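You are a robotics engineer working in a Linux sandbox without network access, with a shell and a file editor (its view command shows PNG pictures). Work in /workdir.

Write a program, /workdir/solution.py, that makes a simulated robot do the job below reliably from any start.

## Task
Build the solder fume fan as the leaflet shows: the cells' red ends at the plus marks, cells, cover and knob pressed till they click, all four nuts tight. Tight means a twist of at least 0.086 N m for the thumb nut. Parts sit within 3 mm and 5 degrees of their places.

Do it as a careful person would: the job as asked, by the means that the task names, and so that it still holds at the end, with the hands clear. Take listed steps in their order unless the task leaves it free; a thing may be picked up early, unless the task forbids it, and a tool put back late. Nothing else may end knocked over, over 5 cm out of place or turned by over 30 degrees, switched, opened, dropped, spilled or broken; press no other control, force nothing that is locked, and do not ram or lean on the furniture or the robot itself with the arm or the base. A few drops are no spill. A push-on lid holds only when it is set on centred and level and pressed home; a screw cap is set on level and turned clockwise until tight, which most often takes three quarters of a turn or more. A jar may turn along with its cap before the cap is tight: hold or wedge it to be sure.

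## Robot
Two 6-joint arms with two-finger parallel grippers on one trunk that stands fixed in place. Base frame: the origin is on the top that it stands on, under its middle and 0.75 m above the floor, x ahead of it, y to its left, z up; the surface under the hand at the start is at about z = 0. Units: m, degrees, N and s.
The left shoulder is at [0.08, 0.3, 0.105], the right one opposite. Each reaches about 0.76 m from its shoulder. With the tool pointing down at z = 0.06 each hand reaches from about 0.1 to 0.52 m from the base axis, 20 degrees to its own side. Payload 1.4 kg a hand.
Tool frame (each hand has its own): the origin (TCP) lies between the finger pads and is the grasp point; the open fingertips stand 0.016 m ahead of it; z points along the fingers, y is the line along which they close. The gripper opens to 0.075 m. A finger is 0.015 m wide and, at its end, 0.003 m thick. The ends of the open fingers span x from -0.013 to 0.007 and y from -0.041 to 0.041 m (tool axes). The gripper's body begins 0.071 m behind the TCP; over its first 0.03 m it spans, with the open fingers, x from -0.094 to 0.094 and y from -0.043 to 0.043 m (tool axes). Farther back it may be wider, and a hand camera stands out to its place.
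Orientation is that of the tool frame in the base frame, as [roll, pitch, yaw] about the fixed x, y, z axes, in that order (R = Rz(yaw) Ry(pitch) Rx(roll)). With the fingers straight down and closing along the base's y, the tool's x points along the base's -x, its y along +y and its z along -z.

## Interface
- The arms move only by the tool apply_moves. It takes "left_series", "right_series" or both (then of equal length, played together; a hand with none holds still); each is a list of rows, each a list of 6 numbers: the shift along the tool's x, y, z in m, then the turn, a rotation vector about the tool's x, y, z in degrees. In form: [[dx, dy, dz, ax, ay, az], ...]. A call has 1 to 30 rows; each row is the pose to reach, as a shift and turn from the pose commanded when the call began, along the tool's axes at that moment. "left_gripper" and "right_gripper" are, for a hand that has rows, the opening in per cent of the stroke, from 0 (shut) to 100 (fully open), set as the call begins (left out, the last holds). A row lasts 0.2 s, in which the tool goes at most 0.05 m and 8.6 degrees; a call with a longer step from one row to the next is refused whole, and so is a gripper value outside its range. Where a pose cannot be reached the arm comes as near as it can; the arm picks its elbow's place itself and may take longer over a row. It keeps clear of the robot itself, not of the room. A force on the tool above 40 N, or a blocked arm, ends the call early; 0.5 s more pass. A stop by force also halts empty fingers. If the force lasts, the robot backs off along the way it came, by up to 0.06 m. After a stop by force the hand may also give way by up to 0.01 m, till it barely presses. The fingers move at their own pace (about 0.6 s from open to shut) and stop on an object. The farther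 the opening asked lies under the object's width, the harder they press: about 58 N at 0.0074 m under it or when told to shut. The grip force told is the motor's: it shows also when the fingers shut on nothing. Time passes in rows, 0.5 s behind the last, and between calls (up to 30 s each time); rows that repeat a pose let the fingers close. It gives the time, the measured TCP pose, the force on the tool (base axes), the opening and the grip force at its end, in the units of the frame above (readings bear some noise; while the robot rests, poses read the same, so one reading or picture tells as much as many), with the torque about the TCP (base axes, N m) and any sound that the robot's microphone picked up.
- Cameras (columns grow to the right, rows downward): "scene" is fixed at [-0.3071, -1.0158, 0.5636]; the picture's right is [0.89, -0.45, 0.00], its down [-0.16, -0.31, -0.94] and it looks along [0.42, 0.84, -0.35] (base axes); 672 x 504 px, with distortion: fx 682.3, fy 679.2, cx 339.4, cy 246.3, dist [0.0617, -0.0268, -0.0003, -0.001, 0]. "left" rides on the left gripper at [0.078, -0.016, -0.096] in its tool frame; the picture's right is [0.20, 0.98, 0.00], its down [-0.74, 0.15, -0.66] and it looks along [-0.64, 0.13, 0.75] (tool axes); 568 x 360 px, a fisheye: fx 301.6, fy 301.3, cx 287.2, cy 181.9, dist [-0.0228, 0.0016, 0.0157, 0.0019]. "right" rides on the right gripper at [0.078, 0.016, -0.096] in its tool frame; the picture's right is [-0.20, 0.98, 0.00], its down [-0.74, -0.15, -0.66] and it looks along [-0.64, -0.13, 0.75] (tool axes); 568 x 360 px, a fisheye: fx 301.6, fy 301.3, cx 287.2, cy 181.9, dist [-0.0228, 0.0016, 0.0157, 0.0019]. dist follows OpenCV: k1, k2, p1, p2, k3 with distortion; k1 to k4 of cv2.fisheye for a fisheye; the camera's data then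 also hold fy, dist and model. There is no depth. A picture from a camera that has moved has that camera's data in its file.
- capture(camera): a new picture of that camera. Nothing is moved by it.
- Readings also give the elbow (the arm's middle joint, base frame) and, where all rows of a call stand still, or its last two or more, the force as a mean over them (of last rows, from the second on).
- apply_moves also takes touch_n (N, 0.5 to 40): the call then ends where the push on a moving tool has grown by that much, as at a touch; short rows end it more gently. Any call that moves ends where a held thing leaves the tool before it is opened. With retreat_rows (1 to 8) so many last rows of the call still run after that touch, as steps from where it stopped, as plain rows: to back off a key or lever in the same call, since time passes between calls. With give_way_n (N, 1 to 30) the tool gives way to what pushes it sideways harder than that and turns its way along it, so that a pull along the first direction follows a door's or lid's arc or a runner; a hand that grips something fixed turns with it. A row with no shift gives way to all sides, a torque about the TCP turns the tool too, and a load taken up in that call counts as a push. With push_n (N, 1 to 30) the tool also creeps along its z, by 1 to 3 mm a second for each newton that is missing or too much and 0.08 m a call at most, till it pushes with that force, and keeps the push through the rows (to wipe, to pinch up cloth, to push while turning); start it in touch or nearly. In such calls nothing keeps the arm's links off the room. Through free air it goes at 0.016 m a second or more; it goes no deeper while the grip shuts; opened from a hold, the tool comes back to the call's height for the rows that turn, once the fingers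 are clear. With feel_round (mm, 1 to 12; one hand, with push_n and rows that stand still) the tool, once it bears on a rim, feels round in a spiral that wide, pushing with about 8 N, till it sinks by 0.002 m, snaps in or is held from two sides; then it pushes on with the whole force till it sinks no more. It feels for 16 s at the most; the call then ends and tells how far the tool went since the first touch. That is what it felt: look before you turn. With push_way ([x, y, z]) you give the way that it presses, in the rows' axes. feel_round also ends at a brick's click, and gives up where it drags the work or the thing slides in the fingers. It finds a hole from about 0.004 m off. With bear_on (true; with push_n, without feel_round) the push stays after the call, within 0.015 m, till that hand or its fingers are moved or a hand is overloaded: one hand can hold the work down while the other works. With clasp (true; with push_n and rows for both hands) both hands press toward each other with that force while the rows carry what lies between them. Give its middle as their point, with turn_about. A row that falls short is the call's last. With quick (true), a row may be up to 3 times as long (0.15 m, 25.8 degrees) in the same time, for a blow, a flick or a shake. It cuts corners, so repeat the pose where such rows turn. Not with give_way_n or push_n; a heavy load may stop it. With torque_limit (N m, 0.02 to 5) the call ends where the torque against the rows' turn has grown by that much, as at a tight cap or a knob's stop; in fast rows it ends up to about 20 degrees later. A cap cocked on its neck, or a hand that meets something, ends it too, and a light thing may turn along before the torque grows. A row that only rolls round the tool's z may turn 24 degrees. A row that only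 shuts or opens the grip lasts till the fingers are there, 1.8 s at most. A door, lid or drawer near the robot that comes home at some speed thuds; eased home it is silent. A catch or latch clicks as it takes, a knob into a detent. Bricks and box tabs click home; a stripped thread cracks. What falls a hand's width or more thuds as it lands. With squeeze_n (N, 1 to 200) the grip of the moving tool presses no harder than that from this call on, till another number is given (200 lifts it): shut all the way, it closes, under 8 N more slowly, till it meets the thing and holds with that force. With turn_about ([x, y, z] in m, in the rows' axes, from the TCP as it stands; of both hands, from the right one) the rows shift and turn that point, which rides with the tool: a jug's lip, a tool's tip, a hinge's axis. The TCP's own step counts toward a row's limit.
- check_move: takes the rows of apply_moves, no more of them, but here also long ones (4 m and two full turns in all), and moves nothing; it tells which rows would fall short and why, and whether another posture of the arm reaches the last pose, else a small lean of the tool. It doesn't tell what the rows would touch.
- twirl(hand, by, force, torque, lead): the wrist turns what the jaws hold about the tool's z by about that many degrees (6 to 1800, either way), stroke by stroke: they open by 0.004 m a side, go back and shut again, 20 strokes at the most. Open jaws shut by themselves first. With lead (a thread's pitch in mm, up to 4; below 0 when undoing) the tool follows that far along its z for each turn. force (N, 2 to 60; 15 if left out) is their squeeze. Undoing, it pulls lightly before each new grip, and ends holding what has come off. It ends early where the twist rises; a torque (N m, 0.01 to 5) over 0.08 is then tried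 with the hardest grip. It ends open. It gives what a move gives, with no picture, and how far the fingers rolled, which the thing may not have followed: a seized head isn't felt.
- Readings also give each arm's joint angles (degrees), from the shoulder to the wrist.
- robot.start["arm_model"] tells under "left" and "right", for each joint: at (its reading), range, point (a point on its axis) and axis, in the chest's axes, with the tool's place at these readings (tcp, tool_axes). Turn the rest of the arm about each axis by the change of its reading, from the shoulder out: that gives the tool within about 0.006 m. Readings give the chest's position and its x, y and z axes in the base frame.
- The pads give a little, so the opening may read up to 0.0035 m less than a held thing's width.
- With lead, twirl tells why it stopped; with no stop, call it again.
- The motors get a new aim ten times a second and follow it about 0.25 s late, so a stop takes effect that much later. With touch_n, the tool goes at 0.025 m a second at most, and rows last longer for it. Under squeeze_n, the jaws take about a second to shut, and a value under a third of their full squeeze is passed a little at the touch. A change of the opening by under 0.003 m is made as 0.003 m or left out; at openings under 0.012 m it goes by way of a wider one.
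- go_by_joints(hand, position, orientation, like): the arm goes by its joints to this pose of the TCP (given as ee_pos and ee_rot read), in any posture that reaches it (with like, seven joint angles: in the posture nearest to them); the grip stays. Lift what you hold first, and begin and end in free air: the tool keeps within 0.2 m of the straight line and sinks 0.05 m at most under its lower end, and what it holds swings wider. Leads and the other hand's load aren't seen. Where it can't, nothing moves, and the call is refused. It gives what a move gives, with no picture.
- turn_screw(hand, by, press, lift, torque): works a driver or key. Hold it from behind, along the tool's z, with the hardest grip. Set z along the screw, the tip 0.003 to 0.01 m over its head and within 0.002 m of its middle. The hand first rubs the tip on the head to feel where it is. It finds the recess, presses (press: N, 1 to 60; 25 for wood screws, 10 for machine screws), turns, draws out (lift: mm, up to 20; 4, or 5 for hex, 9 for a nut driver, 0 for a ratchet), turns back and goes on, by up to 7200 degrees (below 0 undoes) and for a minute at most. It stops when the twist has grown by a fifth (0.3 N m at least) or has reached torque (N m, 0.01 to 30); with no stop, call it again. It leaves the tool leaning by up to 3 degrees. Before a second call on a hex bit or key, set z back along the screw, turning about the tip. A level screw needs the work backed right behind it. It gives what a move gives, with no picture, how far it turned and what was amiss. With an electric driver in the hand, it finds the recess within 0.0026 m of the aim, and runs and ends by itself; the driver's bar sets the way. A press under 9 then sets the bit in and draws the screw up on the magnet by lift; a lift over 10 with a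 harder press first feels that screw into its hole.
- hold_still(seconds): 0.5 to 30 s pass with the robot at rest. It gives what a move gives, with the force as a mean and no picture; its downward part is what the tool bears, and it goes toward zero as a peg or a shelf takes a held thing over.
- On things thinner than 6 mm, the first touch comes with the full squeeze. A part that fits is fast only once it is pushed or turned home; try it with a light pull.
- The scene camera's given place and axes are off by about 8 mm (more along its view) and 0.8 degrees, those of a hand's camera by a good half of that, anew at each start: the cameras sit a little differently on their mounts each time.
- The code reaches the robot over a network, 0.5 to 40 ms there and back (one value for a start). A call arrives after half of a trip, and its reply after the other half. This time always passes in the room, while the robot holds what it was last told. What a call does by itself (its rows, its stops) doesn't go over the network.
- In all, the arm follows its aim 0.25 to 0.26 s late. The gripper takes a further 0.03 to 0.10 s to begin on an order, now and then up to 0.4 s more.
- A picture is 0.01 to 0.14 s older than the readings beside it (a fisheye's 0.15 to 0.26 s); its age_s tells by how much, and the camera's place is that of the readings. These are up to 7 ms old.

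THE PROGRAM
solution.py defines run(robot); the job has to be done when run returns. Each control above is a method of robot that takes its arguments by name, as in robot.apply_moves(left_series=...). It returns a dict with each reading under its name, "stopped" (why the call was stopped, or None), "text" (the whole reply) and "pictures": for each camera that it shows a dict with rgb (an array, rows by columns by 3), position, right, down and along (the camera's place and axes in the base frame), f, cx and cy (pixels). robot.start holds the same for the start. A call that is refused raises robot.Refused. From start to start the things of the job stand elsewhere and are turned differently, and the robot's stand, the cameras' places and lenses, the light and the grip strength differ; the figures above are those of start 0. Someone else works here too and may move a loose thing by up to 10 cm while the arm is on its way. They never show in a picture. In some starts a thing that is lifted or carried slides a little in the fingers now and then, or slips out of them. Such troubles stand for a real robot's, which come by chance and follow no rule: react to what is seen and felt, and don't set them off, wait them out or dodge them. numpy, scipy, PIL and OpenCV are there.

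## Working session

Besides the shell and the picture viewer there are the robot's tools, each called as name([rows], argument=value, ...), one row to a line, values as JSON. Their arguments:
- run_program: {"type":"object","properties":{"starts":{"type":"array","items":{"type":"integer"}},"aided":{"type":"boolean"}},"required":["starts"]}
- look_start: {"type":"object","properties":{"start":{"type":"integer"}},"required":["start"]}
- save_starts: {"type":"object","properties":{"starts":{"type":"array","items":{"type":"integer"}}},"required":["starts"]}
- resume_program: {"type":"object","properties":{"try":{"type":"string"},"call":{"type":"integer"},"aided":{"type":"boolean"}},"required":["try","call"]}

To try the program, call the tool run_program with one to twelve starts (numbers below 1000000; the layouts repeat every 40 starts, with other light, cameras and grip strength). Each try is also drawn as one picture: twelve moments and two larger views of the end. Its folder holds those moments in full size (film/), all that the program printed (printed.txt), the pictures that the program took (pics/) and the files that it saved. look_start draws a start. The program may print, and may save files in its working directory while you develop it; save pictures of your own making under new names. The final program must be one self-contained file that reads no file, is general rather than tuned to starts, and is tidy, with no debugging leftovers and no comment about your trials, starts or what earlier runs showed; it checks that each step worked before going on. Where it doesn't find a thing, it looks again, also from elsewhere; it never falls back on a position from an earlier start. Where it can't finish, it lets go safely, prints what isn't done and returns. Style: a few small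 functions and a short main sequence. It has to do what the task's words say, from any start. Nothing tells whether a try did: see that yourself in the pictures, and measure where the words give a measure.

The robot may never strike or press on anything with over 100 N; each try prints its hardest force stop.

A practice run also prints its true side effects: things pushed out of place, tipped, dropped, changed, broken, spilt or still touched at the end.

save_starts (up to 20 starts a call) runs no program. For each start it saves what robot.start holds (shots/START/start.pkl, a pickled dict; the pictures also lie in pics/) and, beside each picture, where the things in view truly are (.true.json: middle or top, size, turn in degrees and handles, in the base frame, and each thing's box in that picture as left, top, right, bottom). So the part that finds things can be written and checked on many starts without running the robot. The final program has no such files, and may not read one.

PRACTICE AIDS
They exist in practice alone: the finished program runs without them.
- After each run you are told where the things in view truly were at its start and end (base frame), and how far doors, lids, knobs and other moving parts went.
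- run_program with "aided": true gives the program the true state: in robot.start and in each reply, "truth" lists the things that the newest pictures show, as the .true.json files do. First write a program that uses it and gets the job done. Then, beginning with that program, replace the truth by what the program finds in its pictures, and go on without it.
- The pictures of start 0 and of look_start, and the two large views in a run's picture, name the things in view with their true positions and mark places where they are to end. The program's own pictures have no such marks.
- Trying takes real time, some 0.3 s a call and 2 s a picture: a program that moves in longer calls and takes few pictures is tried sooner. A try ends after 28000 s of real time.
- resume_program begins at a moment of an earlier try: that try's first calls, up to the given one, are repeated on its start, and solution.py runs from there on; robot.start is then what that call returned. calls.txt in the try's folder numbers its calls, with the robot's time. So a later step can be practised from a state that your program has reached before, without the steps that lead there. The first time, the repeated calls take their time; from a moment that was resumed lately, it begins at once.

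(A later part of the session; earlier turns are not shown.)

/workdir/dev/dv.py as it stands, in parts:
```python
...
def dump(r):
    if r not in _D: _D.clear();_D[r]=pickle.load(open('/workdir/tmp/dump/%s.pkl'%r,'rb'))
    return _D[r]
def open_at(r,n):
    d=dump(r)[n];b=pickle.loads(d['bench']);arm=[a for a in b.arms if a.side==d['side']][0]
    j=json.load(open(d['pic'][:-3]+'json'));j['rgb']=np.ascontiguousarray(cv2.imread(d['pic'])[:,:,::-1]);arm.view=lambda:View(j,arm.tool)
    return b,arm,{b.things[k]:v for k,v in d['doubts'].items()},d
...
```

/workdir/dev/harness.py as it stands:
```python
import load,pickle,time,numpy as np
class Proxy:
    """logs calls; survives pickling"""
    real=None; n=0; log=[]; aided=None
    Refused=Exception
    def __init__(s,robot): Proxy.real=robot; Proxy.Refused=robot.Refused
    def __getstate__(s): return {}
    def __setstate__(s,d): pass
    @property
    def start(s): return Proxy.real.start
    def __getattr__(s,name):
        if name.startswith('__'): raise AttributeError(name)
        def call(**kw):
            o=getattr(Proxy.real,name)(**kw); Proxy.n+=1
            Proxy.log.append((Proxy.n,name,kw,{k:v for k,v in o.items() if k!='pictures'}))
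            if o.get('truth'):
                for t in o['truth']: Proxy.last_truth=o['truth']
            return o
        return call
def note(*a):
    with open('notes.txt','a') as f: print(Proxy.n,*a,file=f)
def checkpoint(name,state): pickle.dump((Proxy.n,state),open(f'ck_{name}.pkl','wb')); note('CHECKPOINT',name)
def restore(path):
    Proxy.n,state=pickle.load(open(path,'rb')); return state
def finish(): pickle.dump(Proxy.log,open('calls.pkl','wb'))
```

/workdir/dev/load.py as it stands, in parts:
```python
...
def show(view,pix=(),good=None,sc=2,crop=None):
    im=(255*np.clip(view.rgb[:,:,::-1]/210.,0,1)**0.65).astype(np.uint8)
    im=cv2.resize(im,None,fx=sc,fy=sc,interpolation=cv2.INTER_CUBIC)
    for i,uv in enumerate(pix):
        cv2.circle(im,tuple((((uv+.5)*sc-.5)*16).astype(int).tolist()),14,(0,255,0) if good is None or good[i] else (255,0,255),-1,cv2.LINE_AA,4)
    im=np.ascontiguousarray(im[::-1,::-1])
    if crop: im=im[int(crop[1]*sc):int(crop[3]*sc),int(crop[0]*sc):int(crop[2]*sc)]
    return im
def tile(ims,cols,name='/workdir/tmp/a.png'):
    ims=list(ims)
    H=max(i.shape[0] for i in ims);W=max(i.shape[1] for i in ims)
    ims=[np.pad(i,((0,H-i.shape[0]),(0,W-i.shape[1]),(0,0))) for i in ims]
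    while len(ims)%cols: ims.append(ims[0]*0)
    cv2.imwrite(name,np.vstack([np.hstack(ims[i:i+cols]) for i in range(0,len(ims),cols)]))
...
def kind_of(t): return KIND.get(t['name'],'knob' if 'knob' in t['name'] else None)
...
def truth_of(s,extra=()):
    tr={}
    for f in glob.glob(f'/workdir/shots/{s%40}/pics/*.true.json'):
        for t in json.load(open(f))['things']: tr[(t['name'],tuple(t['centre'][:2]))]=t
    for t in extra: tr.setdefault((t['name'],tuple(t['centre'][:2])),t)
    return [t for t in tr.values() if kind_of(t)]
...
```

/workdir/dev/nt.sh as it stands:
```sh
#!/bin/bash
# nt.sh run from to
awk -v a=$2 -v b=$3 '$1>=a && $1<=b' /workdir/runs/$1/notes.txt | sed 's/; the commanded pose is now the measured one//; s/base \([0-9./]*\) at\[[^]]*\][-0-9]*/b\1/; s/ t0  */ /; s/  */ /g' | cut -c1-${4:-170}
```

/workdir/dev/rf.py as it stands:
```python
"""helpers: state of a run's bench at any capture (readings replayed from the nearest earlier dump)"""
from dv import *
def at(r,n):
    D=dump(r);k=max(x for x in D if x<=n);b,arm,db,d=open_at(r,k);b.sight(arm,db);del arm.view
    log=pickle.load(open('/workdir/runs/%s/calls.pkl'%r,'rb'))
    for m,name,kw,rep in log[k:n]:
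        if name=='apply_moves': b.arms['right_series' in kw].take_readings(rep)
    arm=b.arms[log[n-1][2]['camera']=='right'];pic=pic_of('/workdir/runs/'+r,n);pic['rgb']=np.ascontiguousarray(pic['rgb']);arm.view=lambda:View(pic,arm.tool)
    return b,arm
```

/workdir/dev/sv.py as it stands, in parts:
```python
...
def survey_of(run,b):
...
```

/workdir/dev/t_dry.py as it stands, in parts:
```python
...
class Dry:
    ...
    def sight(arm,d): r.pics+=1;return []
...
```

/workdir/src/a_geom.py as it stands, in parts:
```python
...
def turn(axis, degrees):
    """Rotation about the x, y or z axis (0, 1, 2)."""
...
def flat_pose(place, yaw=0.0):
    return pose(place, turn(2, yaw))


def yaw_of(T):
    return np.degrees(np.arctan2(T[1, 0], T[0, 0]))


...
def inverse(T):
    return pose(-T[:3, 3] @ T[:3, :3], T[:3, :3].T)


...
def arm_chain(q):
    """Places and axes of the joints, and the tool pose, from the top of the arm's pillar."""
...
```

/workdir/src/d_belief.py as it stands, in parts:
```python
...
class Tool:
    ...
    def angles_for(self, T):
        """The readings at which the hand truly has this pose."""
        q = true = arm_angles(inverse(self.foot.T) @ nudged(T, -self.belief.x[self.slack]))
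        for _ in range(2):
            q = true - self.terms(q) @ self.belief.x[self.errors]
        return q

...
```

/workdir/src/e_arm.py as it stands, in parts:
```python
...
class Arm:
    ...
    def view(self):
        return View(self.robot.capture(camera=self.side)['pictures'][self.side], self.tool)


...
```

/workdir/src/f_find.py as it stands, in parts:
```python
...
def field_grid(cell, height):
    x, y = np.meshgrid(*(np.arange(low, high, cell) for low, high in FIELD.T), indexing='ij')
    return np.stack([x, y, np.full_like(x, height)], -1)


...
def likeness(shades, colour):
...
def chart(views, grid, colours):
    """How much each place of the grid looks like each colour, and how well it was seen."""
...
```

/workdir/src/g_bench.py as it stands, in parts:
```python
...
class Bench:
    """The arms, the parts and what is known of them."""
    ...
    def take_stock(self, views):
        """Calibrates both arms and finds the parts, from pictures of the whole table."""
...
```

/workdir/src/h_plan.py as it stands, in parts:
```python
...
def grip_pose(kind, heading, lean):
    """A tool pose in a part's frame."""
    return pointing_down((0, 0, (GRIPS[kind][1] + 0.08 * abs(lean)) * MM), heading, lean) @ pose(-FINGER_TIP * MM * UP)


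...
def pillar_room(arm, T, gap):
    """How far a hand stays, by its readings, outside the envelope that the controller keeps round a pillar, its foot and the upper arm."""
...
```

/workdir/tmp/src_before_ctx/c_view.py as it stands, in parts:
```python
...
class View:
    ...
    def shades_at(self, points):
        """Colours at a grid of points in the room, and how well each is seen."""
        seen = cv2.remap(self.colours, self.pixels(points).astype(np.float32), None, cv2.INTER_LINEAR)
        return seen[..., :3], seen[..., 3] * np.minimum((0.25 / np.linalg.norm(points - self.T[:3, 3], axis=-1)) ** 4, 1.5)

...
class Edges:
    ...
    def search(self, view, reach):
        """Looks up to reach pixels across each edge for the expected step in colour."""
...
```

```bash
cd /workdir/dev && ../dev/nt.sh 030_start15 239 262 200 | head -20; grep stock ../runs/030_start15/notes.txt | cut -c1-900; cat > t.py <<'E'
from load import *
import harness
n,b,st=pickle.load(open('/workdir/runs/030_start15/ck_7.pkl','rb'))
sp=[t for t in b.things if t.kind=='spacer' and t.parent is None][0];a=b.arms[1];print(sp.T[:3,3],b.trunk.T[:3,3],b.base.T[:3,3],[t['centre'] for t in truth_of(15) if kind_of(t)=='base'])
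for h,l in ((-30,-30),(0,-30),(0,0)):
    T=sp.T@inverse(flat_pose((0,0,0),yaw_of(sp.T)))@grip_pose('spacer',h,l);q=a.tool.angles_for(T);print(q,(a.pillar@arm_chain(q)[-1])[:3,3],T[:3,3],pillar_room(a,T,.021))
log=pickle.load(open('/workdir/runs/030_start15/calls.pkl','rb'))
for n,name,kw,rep in log[239:262]:
    if name=='apply_moves' and 'right_series' in kw: print(n,rep['right_ee_pos'],rep['right_ee_rot'],[k+str(rep[k]) for k in rep if 'reach' in k][:1])
E
python t.py | sed 's/  */ /g' | cut -c1-330
```

```text
239 finish r f0.72 b0.80/355 spacer 0.80/37 on[ 16.9 -17. 16. ] y-45 t0.9 
239 STEP 7 spacer cpu 66 rss 293
239 choose right at[ 131.3 -292.2 -0. ]-1 lean -20 head -31 ideal 0.9
243 t396 !! Setback: no way leads to a pose. @try_step,mount,pick,approach,bring,travel
243 t396 choose right at[ 131.3 -292.2 -0. ]-1 lean -20 head -31 ideal 0.9
246 t404 !! Setback: no way leads to a pose. @try_step,mount,pick,approach,bring,travel
246 t404 choose right at[ 131.3 -292.2 -0. ]-1 lean -20 head -31 ideal 0.9
249 t412 !! Setback: no way leads to a pose. @try_step,mount,pick,approach,bring,travel
249 t412 choose right at[ 131.3 -292.2 -0. ]-1 lean -20 head -31 ideal 0.9
252 t420 !! Setback: no way leads to a pose. @try_step,mount,pick,approach,bring,travel
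252 t420 choose right at[ 131.3 -292.2 -0. ]-1 lean -20 head -31 ideal 0.9
255 t428 !! Setback: no way leads to a pose. @try_step,mount,pick,approach,bring,travel
255 t428 choose right at[ 131.3 -292.2 -0. ]-1 lean -20 head -31 ideal 0.9
258 t436 !! Setback: no way leads to a pose. @try_step,mount,pick,approach,bring,travel
258 t436 choose right at[ 131.3 -292.2 -0. ]-1 lean -20 head -31 ideal 0.9
261 t444 !! Setback: no way leads to a pose. @try_step,mount,pick,approach,bring,travel
261 t444 choose right at[ 131.3 -292.2 -0. ]-1 lean -20 head -31 ideal 0.9
36 t53 stock base:at[255.1 -87.3   0.2]-99 trunk:at[-2.7 -3.1 -0. ]-1 cover:at[ 463.6 -231.6   -0. ]12 fan:at[463.4  46.4  -0. ]-1 frame:at[ 469.  -108.1   -0. ]84 guard:at[370.2  20.3  12.8]-4 cell:at[286.2 125.5   9.1]-81 cell:at[395.7 117.   14. ]86 filter:at[ 372.  -117.1   -0. ]53 nut:at[264.9 102.4   0.1]-4 nut:at[146.9 138.1  -0.1]-2 nut:at[218.2 139.    0. ]-3 nut:at[138.5  57.2  -0. ]-0 knob:at[ 361.9 -192.    -0.1]3 spacer:at[146.7   3.9  -0. ]-1 spacer:at[ 277.1 -247.5    0. ]-3 spacer:at[ 166.  -179.7    0. ]0 spacer:at[ 129.9 -291.8   -0. ]-0
[ 0.13 -0.29 -0. ] [-0. -0. -0.] [ 0.26 -0.09 0. ] [[0.255, -0.088, 0.037]]
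[-18.84 2.22 142.29 64.94 7.26 -11.29] [ 0.13 -0.29 0.02] [ 0.14 -0.3 0.02] 0.00012857041150901583
[ 1.37 4.35 140.17 65.56 2.55 -2.71] [ 0.13 -0.29 0.02] [ 0.14 -0.29 0.02] -0.015412580215206959
[ 3.6 -35.99 153.39 62.18 1.14 -5.31] [ 0.13 -0.29 0.02] [ 0.13 -0.29 0.02] -0.02942278137886683
240 [0.2332, -0.1011, 0.1337] [-179.5, -2.2, 122.3] []
241 [0.1394, -0.2934, 0.1171] [167.5, -2.5, 148.8] ["right hand out of reach, approached as far as the arm canrow 9 (row 9: the arm would meet the robot's body; short by 0.007 m and 1.0 degrees)"]
242 [0.1394, -0.2923, 0.1182] [166.9, -1.9, 149.1] ["right hand out of reach, approached as far as the arm canrow 15 (row 15: the arm would meet the robot's body; short by 0.007 m and 1.0 degrees)"]
243 [0.1394, -0.2905, 0.1179] [166.8, -1.9, 148.9] ["right hand out of reach, approached as far as the arm canrow 12 (row 12: the arm would meet the robot's body; short by 0.007 m and 1.0 degrees)"]
244 [0.1406, -0.2939, 0.117] [166.2, -1.8, 150.2] ["right hand out of reach, approached as far as the arm canrow 11 (row 11: the arm would meet the robot's body; short by 0.003 m and 0.0 degrees)"]
245 [0.1408, -0.2959, 0.1171] [166.4, -1.2, 150.3] ["right hand out of reach, approached as far as the arm canrow 10 (row 10: the arm would meet the robot's body; short by 0.006 m and 1.0 degrees)"]
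246 [0.1398, -0.296, 0.1165] [166.1, -0.8, 150.2] ["right hand out of reach, approached as far as the arm canrow 2 (row 2: the arm would meet the robot's body; short by 0.006 m and 6.0 degrees)"]
247 [0.1401, -0.2958, 0.117] [166.2, -1.3, 149.7] ["right hand out of reach, approached as far as the arm canrow 11 (row 11: the arm would meet the robot's body; short by 0.005 m and 0.0 degrees)"]
248 [0.1409, -0.296, 0.1172] [166.2, -1.4, 150.0] ["right hand out of reach, approached as far as the arm canrow 10 (row 10: the arm would meet the robot's body; short by 0.006 m and 1.0 degrees)"]
249 [0.1404, -0.2958, 0.1173] [166.2, -1.3, 150.1] ["right hand out of reach, approached as far as the arm canrow 2 (row 2: the arm would meet the robot's body; short by 0.005 m and 7.0 degrees)"]
250 [0.1409, -0.2966, 0.1166] [166.1, -0.9, 150.4] ["right hand out of reach, approached as far as the arm canrow 11 (row 11: the arm would meet the robot's body; short by 0.004 m and 0.0 degrees)"]
251 [0.1412, -0.2929, 0.1144] [166.4, -1.1, 150.3] ["right hand out of reach, approached as far as the arm canrow 10 (row 10: the arm would meet the robot's body; short by 0.006 m and 1.0 degrees)"]
252 [0.1413, -0.2933, 0.1144] [166.4, -1.1, 150.1] ["right hand out of reach, approached as far as the arm canrow 2 (row 2: the arm would meet the robot's body; short by 0.004 m and 7.0 degrees)"]
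253 [0.141, -0.2953, 0.1183] [166.5, -1.6, 149.9] ["right hand out of reach, approached as far as the arm canrow 11 (row 11: the arm would meet the robot's body; short by 0.007 m and 1.0 degrees)"]
254 [0.142, -0.2944, 0.1154] [166.4, -1.3, 149.9] ["right hand out of reach, approached as far as the arm canrow 10 (row 10: the arm would meet the robot's body; short by 0.006 m and 1.0 degrees)"]
255 [0.1412, -0.2945, 0.1148] [165.8, -0.5, 149.8] ["right hand out of reach, approached as far as the arm canrow 2 (row 2: the arm would meet the robot's body; short by 0.004 m and 6.0 degrees)"]
256 [0.1417, -0.2976, 0.119] [166.0, -0.9, 150.2] ["right hand out of reach, approached as far as the arm canrow 11 (row 11: the arm would meet the robot's body; short by 0.008 m and 1.0 degrees)"]
257 [0.1427, -0.2946, 0.1151] [166.4, -1.5, 150.1] ["right hand out of reach, approached as far as the arm canrow 10 (row 10: the arm would meet the robot's body; short by 0.005 m and 1.0 degrees)"]
258 [0.1417, -0.2953, 0.1143] [166.0, -1.1, 150.0] ["right hand out of reach, approached as far as the arm canrow 2 (row 2: the arm would meet the robot's body; short by 0.006 m and 6.0 degrees)"]
259 [0.1417, -0.2939, 0.1189] [166.5, -1.3, 150.0] ["right hand out of reach, approached as far as the arm canrow 11 (row 11: the arm would meet the robot's body; short by 0.005 m and 0.0 degrees)"]
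260 [0.1426, -0.2959, 0.1162] [166.1, -1.0, 150.0] ["right hand out of reach, approached as far as the arm canrow 10 (row 10: the arm would meet the robot's body; short by 0.009 m and 1.0 degrees)"]
261 [0.1415, -0.2966, 0.1158] [165.9, -0.7, 149.9] ["right hand out of reach, approached as far as the arm canrow 2 (row 2: the arm would meet the robot's body; short by 0.004 m and 6.0 degrees)"]
262 [0.1425, -0.297, 0.1188] [165.9, -0.5, 150.1] ["right hand out of reach, approached as far as the arm canrow 11 (row 11: the arm would meet the robot's body; short by 0.008 m and 1.0 degrees)"]
```

```bash
cd /workdir/dev && cat sv.py t_stock2.py; ../dev/nt.sh 030_start3 236 306 140 | grep -v "^$" | cut -c1-130 | head -40
```

```text
"""survey views of a traced run"""
import load,harness
from load import *
def survey_of(run,b):
    run='/workdir/runs/'+run;log=pickle.load(open(run+'/calls.pkl','rb'));views=[];truth={}
    caps=[l[0] for l in log if l[1]=='capture'];fs=sorted([x for x in glob.glob(run+'/pics/*.png') if '/000_' not in x],key=lambda x:int(x.split('/')[-1].split('_')[0]))[-len(caps):]
    for n,name,kw,rep in log[:60]:
        if len(views)==16: break
        for t in rep.get('truth') or []: truth.setdefault((t['name'],tuple(t['centre'][:2])),t)
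        if name=='apply_moves': b.arms['right_series' in kw].take_readings(rep)
        else:
            p=fs[caps.index(n)];j=json.load(open(p[:-3]+'json'));j['rgb']=np.ascontiguousarray(cv2.imread(p)[:,:,::-1]);views.append(View(j,b.arms[kw['camera']=='right'].tool))
    return views,list(truth.values())
from sv import *
def one(run):
    st=pickle.load(open('/workdir/runs/%s/start.pkl'%run,'rb'));R=type('R',(),dict(start=st));b=Bench(R);views,tr=survey_of(run,b);t0=time.process_time()
    tr=truth_of(int(run.split('start')[1]),[t for t in tr])
    try: b.take_stock(views)
    except Setback as e: return f'{run} {e}'
    tb=[t for t in tr if kind_of(t)=='base'][0];W=true_pose(tb)@inverse(b.base.T);un=[];err=[]
    for t in b.things[2:]:
        if not t.known: un.append('MISSING '+t.kind);continue
        d=[np.linalg.norm((W@t.T-true_pose(x))[:3,3]) for x in tr if kind_of(x)==t.kind]
        if d and min(d)<.03: err.append((round(min(d)*1e3,1),t.kind))
        elif t.kind!='knob': un.append(f'?{t.kind}{t.T[:2,3]}')
    return '%s %.0fs far %.3f %s %s'%(run,time.process_time()-t0,b.far,max(err),un)
import multiprocessing as mp
cv2.setNumThreads(1)
with mp.Pool(2) as p:
    for r in p.imap(one,sys.argv[1:]): print(r,flush=True)
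236 enter r f0.80 spacer 1.00/31 in[-0.3 -0.2 0.0|-0.1 -0.6 -0.0] b0.73/287 lastmiss[-0.7 0.3 -0.0|-0.0 -0.0 -0.0]
238 enter r f0.79 spacer 0.94/31 in[-0.3 -0.2 0.0|-0.1 -0.6 -0.0] b0.75/300 lastmiss[1.0 -0.6 -0.0|-0.0 -0.0 -0.0]
240 enter r f0.81 spacer 0.97/31 in[-0.3 -0.2 0.0|-0.1 -0.6 -0.0] b0.74/287 lastmiss[0.4 -1.3 -0.0|-0.0 -0.0 -0.0]
242 enter r f0.79 spacer 0.99/31 in[-0.4 -0.2 0.0|-0.1 -0.8 -0.0] b0.75/302 lastmiss[1.1 -0.2 -0.0|-0.0 -0.0 -0.0]
243 t387 move 50.0 h 48.9 [0.5, 0.1, 0.8] gap 12.0
244 t389 move 32.0 h 32.2 [0.8, 0.3, 0.6] gap 12.0
245 t390 move 14.0 h 13.7 [-0.5, 0.6, 0.0] gap 12.0
246 t393 move -4.0 h -0.2 [1.8, 1.5, 4.3] gap 12.0
247 t394 move -2.2 h -0.1 [0.7, 1.6, 2.7] gap 12.0
248 t395 grip 17.8 -> 17.9 0N
250 finish r f0.75 b0.78/361 spacer 0.82/35 on[ 17.2 -17.1 16. ] y-30 t0.5 
250 STEP 7 spacer cpu 68 rss 299
250 find spacer
269 inspect [290. -98. 0.] False
273 inspect [420. 300. 0.] False
279 inspect [ 378. -252. 0.] True
279 found spacer at[ 377.5 -251.6 0. ]0
279 choose right at[ 377.5 -251.6 0. ]0 lean 0 head -15 ideal 0.9
282 approach r f0.93 spacer 0.00/0 at[ 377.5 -251.6 0. ]0 LOST 
282 !! Setback: the spacer is not where it should be. @try_step,mount,pick,approach,require
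282 find spacer
285 inspect [ 378. -252. 0.] True
285 found spacer at[ 377.6 -252. 0. ]0
285 choose right at[ 377.6 -252. 0. ]0 lean 0 head 30 ideal 0.9
288 approach r f1.00 spacer 0.00/0 at[ 377.6 -252. 0. ]0 LOST 
288 !! Setback: the spacer is not where it should be. @try_step,mount,pick,approach,require
288 find spacer
291 inspect [ 378. -252. 0.] True
291 found spacer at[ 377.5 -252. 0. ]0
291 choose right at[ 377.5 -252. 0. ]0 lean 0 head -60 ideal 0.9
294 approach r f0.85 spacer 0.85/46 at[ 377.5 -252. 0. ]0 
296 approach r f0.79 spacer 0.87/50 at[ 377.7 -251.8 0. ]1 
298 approach r f0.81 spacer 0.96/51 at[ 377.9 -251.7 0. ]1 
300 approach r f0.83 spacer 0.96/51 at[ 377.7 -251.4 0. ]1 lastmiss[0.1 0.5 -2.8|-0.0 0.0 0.0]
302 approach r f0.83 spacer 0.96/51 at[ 377.7 -251.1 0. ]1 lastmiss[0.1 0.3 -2.6|-0.0 0.0 0.0]
303 t496 grip 9.2 -> 11.2 15N
304 pick r f0.30 spacer 0.00/0 in[0.0 0.0 0.0|0.0 0.0 0.0] LOST 
305 t498 !! Setback: the spacer needs another grip. @try_step,mount,__init__
305 t498 aside spacer
```

```bash
cd /workdir/dev && cat > t.py <<'E'
from sv import *
import rf
run='030_start3'
st=pickle.load(open('/workdir/runs/%s/start.pkl'%run,'rb'));R=type('R',(),dict(start=st));b=Bench(R);views,tr=survey_of(run,b);b.take_stock(views)
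more=[]
for n in (279,282,285,288,291,294):
    bb,arm=rf.at(run,n);v=arm.view();v.colours;more.append(v)
g=field_grid(MAP_CELL,0);ims=[]
def crop(m):
    i,j=((np.array([.378,-.252])-FIELD[0])/MAP_CELL).astype(int);im=cv2.resize((255*np.clip(m[i-40:i+41,j-40:j+41],0,1)).astype(np.uint8)[::-1,::-1],None,fx=4.5,fy=4.5,interpolation=0);im=cv2.cvtColor(im,cv2.COLOR_GRAY2BGR);cv2.circle(im,(182,182),10,(0,0,255));return im
for vs in (views,views+more):
    ims.append(crop(chart(vs,g,['table'])[0]['table']))
    ims.append(crop(np.max([likeness(s,'table')*(w>.3) for s,w in (v.shades_at(g) for v in vs)],0)))
for v in more[:2]+more[3:4]+more[5:]: ims.append(cv2.resize(show(v,sc=1)[30:330,130:430],(364,364)))
tile(ims,4)
E
python t.py
```

```text
(no output)
```

View /workdir/tmp/a.png

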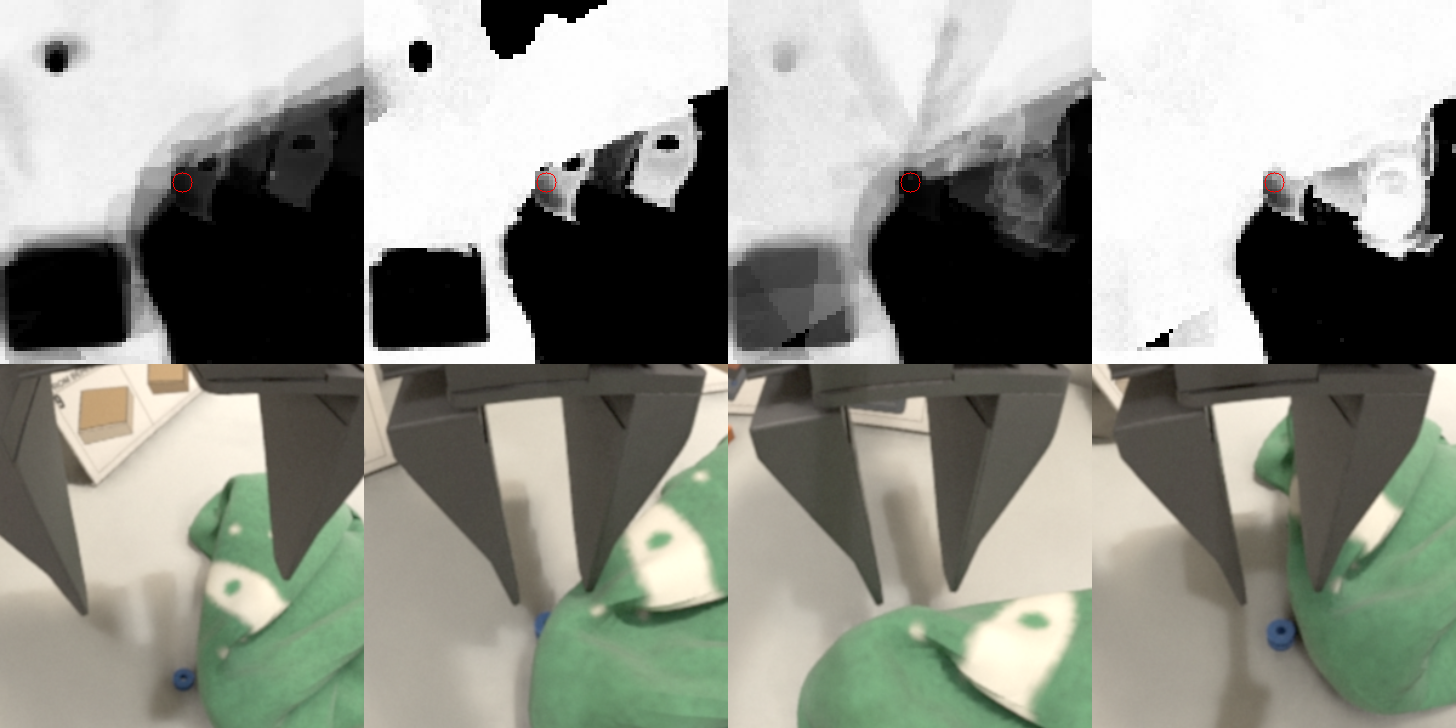

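```bash
cd /workdir/dev && ls ../tmp/dump; cat > t.py <<'E'
from dv import *
import re
for f in sorted(glob.glob('/workdir/tmp/dump/029*')+glob.glob('/workdir/tmp/dump/030*')):
    r=f.split('/')[-1][:-4]
    for l in open('/workdir/runs/%s/notes.txt'%r):
        m=re.search(r'^(\d+) t\d+ +grip 9.2 -> ([\d.]+) (\d+)N',l)
        if m:
            ns=[n for n in dump(r) if int(m[1])-4<n<int(m[1])]
            if not ns: continue
            b,arm,db,d=open_at(r,max(ns));b.sight(arm,db);t=list(db)[0];H=inverse(arm.tool.T)@t.T;tip=act(arm.tool.T,np.array([0,0,.016]))
            idx=float(m[3])+8*(float(m[2])-10)
            print('%s %s %s idx %.0f x %.1f y %.1f tipz %.1f side %.1f'%(r[2:3]+'/'+r[9:],m[1],arm.side[0],idx,*((t.T[:3,3]-tip)@turn(2,yaw_of(arm.tool.T)))[:2]*1e3,tip[2]*1e3,np.degrees(arm.tool.T[2,1])))
E
python t.py | sort -k5 -n | awk '{printf "%s | ", $0; if (NR%2==0) print ""}'
```

```text
027_start0.pkl
027_start15.pkl
027_start18.pkl
027_start2.pkl
027_start24.pkl
027_start3.pkl
027_start37.pkl
027_start5.pkl
029_start1.pkl
029_start10.pkl
029_start11.pkl
029_start4.pkl
029_start6.pkl
029_start7.pkl
029_start8.pkl
029_start9.pkl
030_start14.pkl
030_start15.pkl
030_start16.pkl
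030_start3.pkl
9/6 192 l idx 11 x 0.6 y 0.8 tipz 2.5 side 0.2 | 9/11 328 l idx 12 x 0.7 y -0.7 tipz 3.6 side -0.3 | 
9/6 167 l idx 12 x 0.3 y -0.1 tipz 2.2 side -0.1 | 0/14 162 r idx 13 x 0.3 y -0.7 tipz 2.4 side -0.4 | 
0/3 149 r idx 13 x 0.3 y 0.1 tipz 0.9 side 0.4 | 9/1 145 r idx 13 x -0.3 y 0.2 tipz 2.1 side 0.2 | 
9/1 193 r idx 13 x -1.0 y -0.6 tipz 0.6 side 0.1 | 9/7 179 l idx 13 x -0.2 y 0.6 tipz 0.9 side -0.1 | 
9/8 195 r idx 13 x -0.5 y -0.2 tipz 2.3 side 0.1 | 0/15 193 r idx 14 x -1.1 y -0.4 tipz 0.7 side -0.0 | 
0/3 189 r idx 14 x 0.4 y 0.5 tipz 1.8 side -0.0 | 9/1 231 r idx 14 x 0.6 y 0.0 tipz 1.6 side -0.1 | 
9/1 258 r idx 14 x 0.2 y -0.3 tipz 2.7 side -0.1 | 9/10 245 l idx 14 x 0.2 y -0.4 tipz 1.7 side -0.2 | 
9/11 304 r idx 14 x 0.6 y 0.6 tipz 2.4 side -0.1 | 9/4 184 l idx 14 x 0.4 y -0.7 tipz 3.3 side -0.2 | 
9/6 227 l idx 14 x 0.1 y -0.2 tipz 3.2 side -0.2 | 9/7 204 l idx 14 x 1.1 y 0.5 tipz 1.6 side 0.1 | 
9/7 235 r idx 14 x 0.5 y -1.2 tipz 0.7 side -0.4 | 9/8 222 r idx 14 x -0.7 y -0.6 tipz 2.4 side -0.3 | 
9/9 231 l idx 14 x 0.6 y -0.0 tipz 3.3 side 0.1 | 0/15 164 r idx 15 x 0.3 y -0.5 tipz 0.9 side 0.1 | 
0/16 324 l idx 15 x -0.7 y 0.6 tipz 0.6 side 0.1 | 9/6 140 r idx 15 x 0.2 y -0.3 tipz 1.6 side -0.2 | 
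9/7 152 r idx 15 x 0.3 y -0.0 tipz 1.3 side 0.0 | 9/8 142 r idx 15 x -0.7 y -0.1 tipz 0.9 side 0.1 | 
9/9 155 r idx 15 x 0.1 y -0.3 tipz 1.7 side -0.2 | 0/16 352 r idx 16 x -0.1 y 0.0 tipz 0.4 side 0.3 | 
0/16 375 r idx 16 x -0.5 y -0.5 tipz 1.1 side 0.4 | 0/3 216 r idx 16 x 0.9 y -0.8 tipz 0.5 side 0.1 | 
9/10 292 l idx 16 x 0.0 y -0.0 tipz 1.0 side -0.1 | 9/10 312 l idx 16 x 0.9 y -0.3 tipz 2.8 side -0.2 | 
9/10 337 r idx 16 x 0.8 y -0.4 tipz 1.8 side 0.2 | 9/11 177 l idx 16 x -0.0 y -0.3 tipz 1.3 side -0.0 | 
9/11 199 l idx 16 x 0.1 y 0.7 tipz 0.3 side -0.1 | 9/4 156 r idx 16 x 0.3 y 0.5 tipz 1.7 side 0.2 | 
0/14 225 l idx 17 x 0.1 y -0.4 tipz 1.5 side -0.2 | 0/16 300 r idx 17 x 0.2 y 1.0 tipz 1.5 side 0.1 | 
9/11 227 r idx 17 x 0.0 y 0.1 tipz 0.9 side 0.5 | 9/4 209 l idx 17 x 0.4 y -0.7 tipz 3.1 side 0.0 | 
9/9 206 l idx 17 x 0.2 y 0.9 tipz 1.5 side -0.0 | 0/14 188 l idx 18 x -0.5 y -0.8 tipz 0.5 side -0.2 | 
0/15 218 r idx 18 x -0.7 y 0.2 tipz 1.4 side 0.0 | 9/1 168 r idx 18 x 0.0 y 0.4 tipz 1.0 side 0.1 | 
9/10 268 l idx 18 x -0.3 y -0.5 tipz 1.6 side -0.2 | 9/9 257 r idx 18 x 0.2 y -0.5 tipz 0.9 side -0.1 | 
9/8 169 r idx 19 x 0.3 y 0.4 tipz 2.6 side 0.2 | 0/3 303 r idx 25 x 0.3 y -0.2 tipz 4.3 side 0.2 | 
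9/11 255 r idx 25 x 0.7 y 1.0 tipz 2.0 side 0.2 | 9/4 236 l idx 29 x 0.2 y -1.3 tipz 3.1 side 0.1 | 
0/16 237 r idx 31 x -0.3 y 0.0 tipz 0.8 side -0.3 | 9/1 210 r idx 31 x -0.4 y -0.7 tipz 2.2 side -0.1 | 
9/6 218 l idx 32 x 0.2 y -1.2 tipz 3.3 side -0.1 | 0/16 177 r idx 34 x -0.8 y -0.3 tipz 1.0 side 0.0 | 
9/1 222 r idx 36 x 0.8 y 0.5 tipz 0.4 side -0.1 | 0/14 216 l idx 37 x 0.0 y -0.3 tipz 0.5 side -0.1 | 
```

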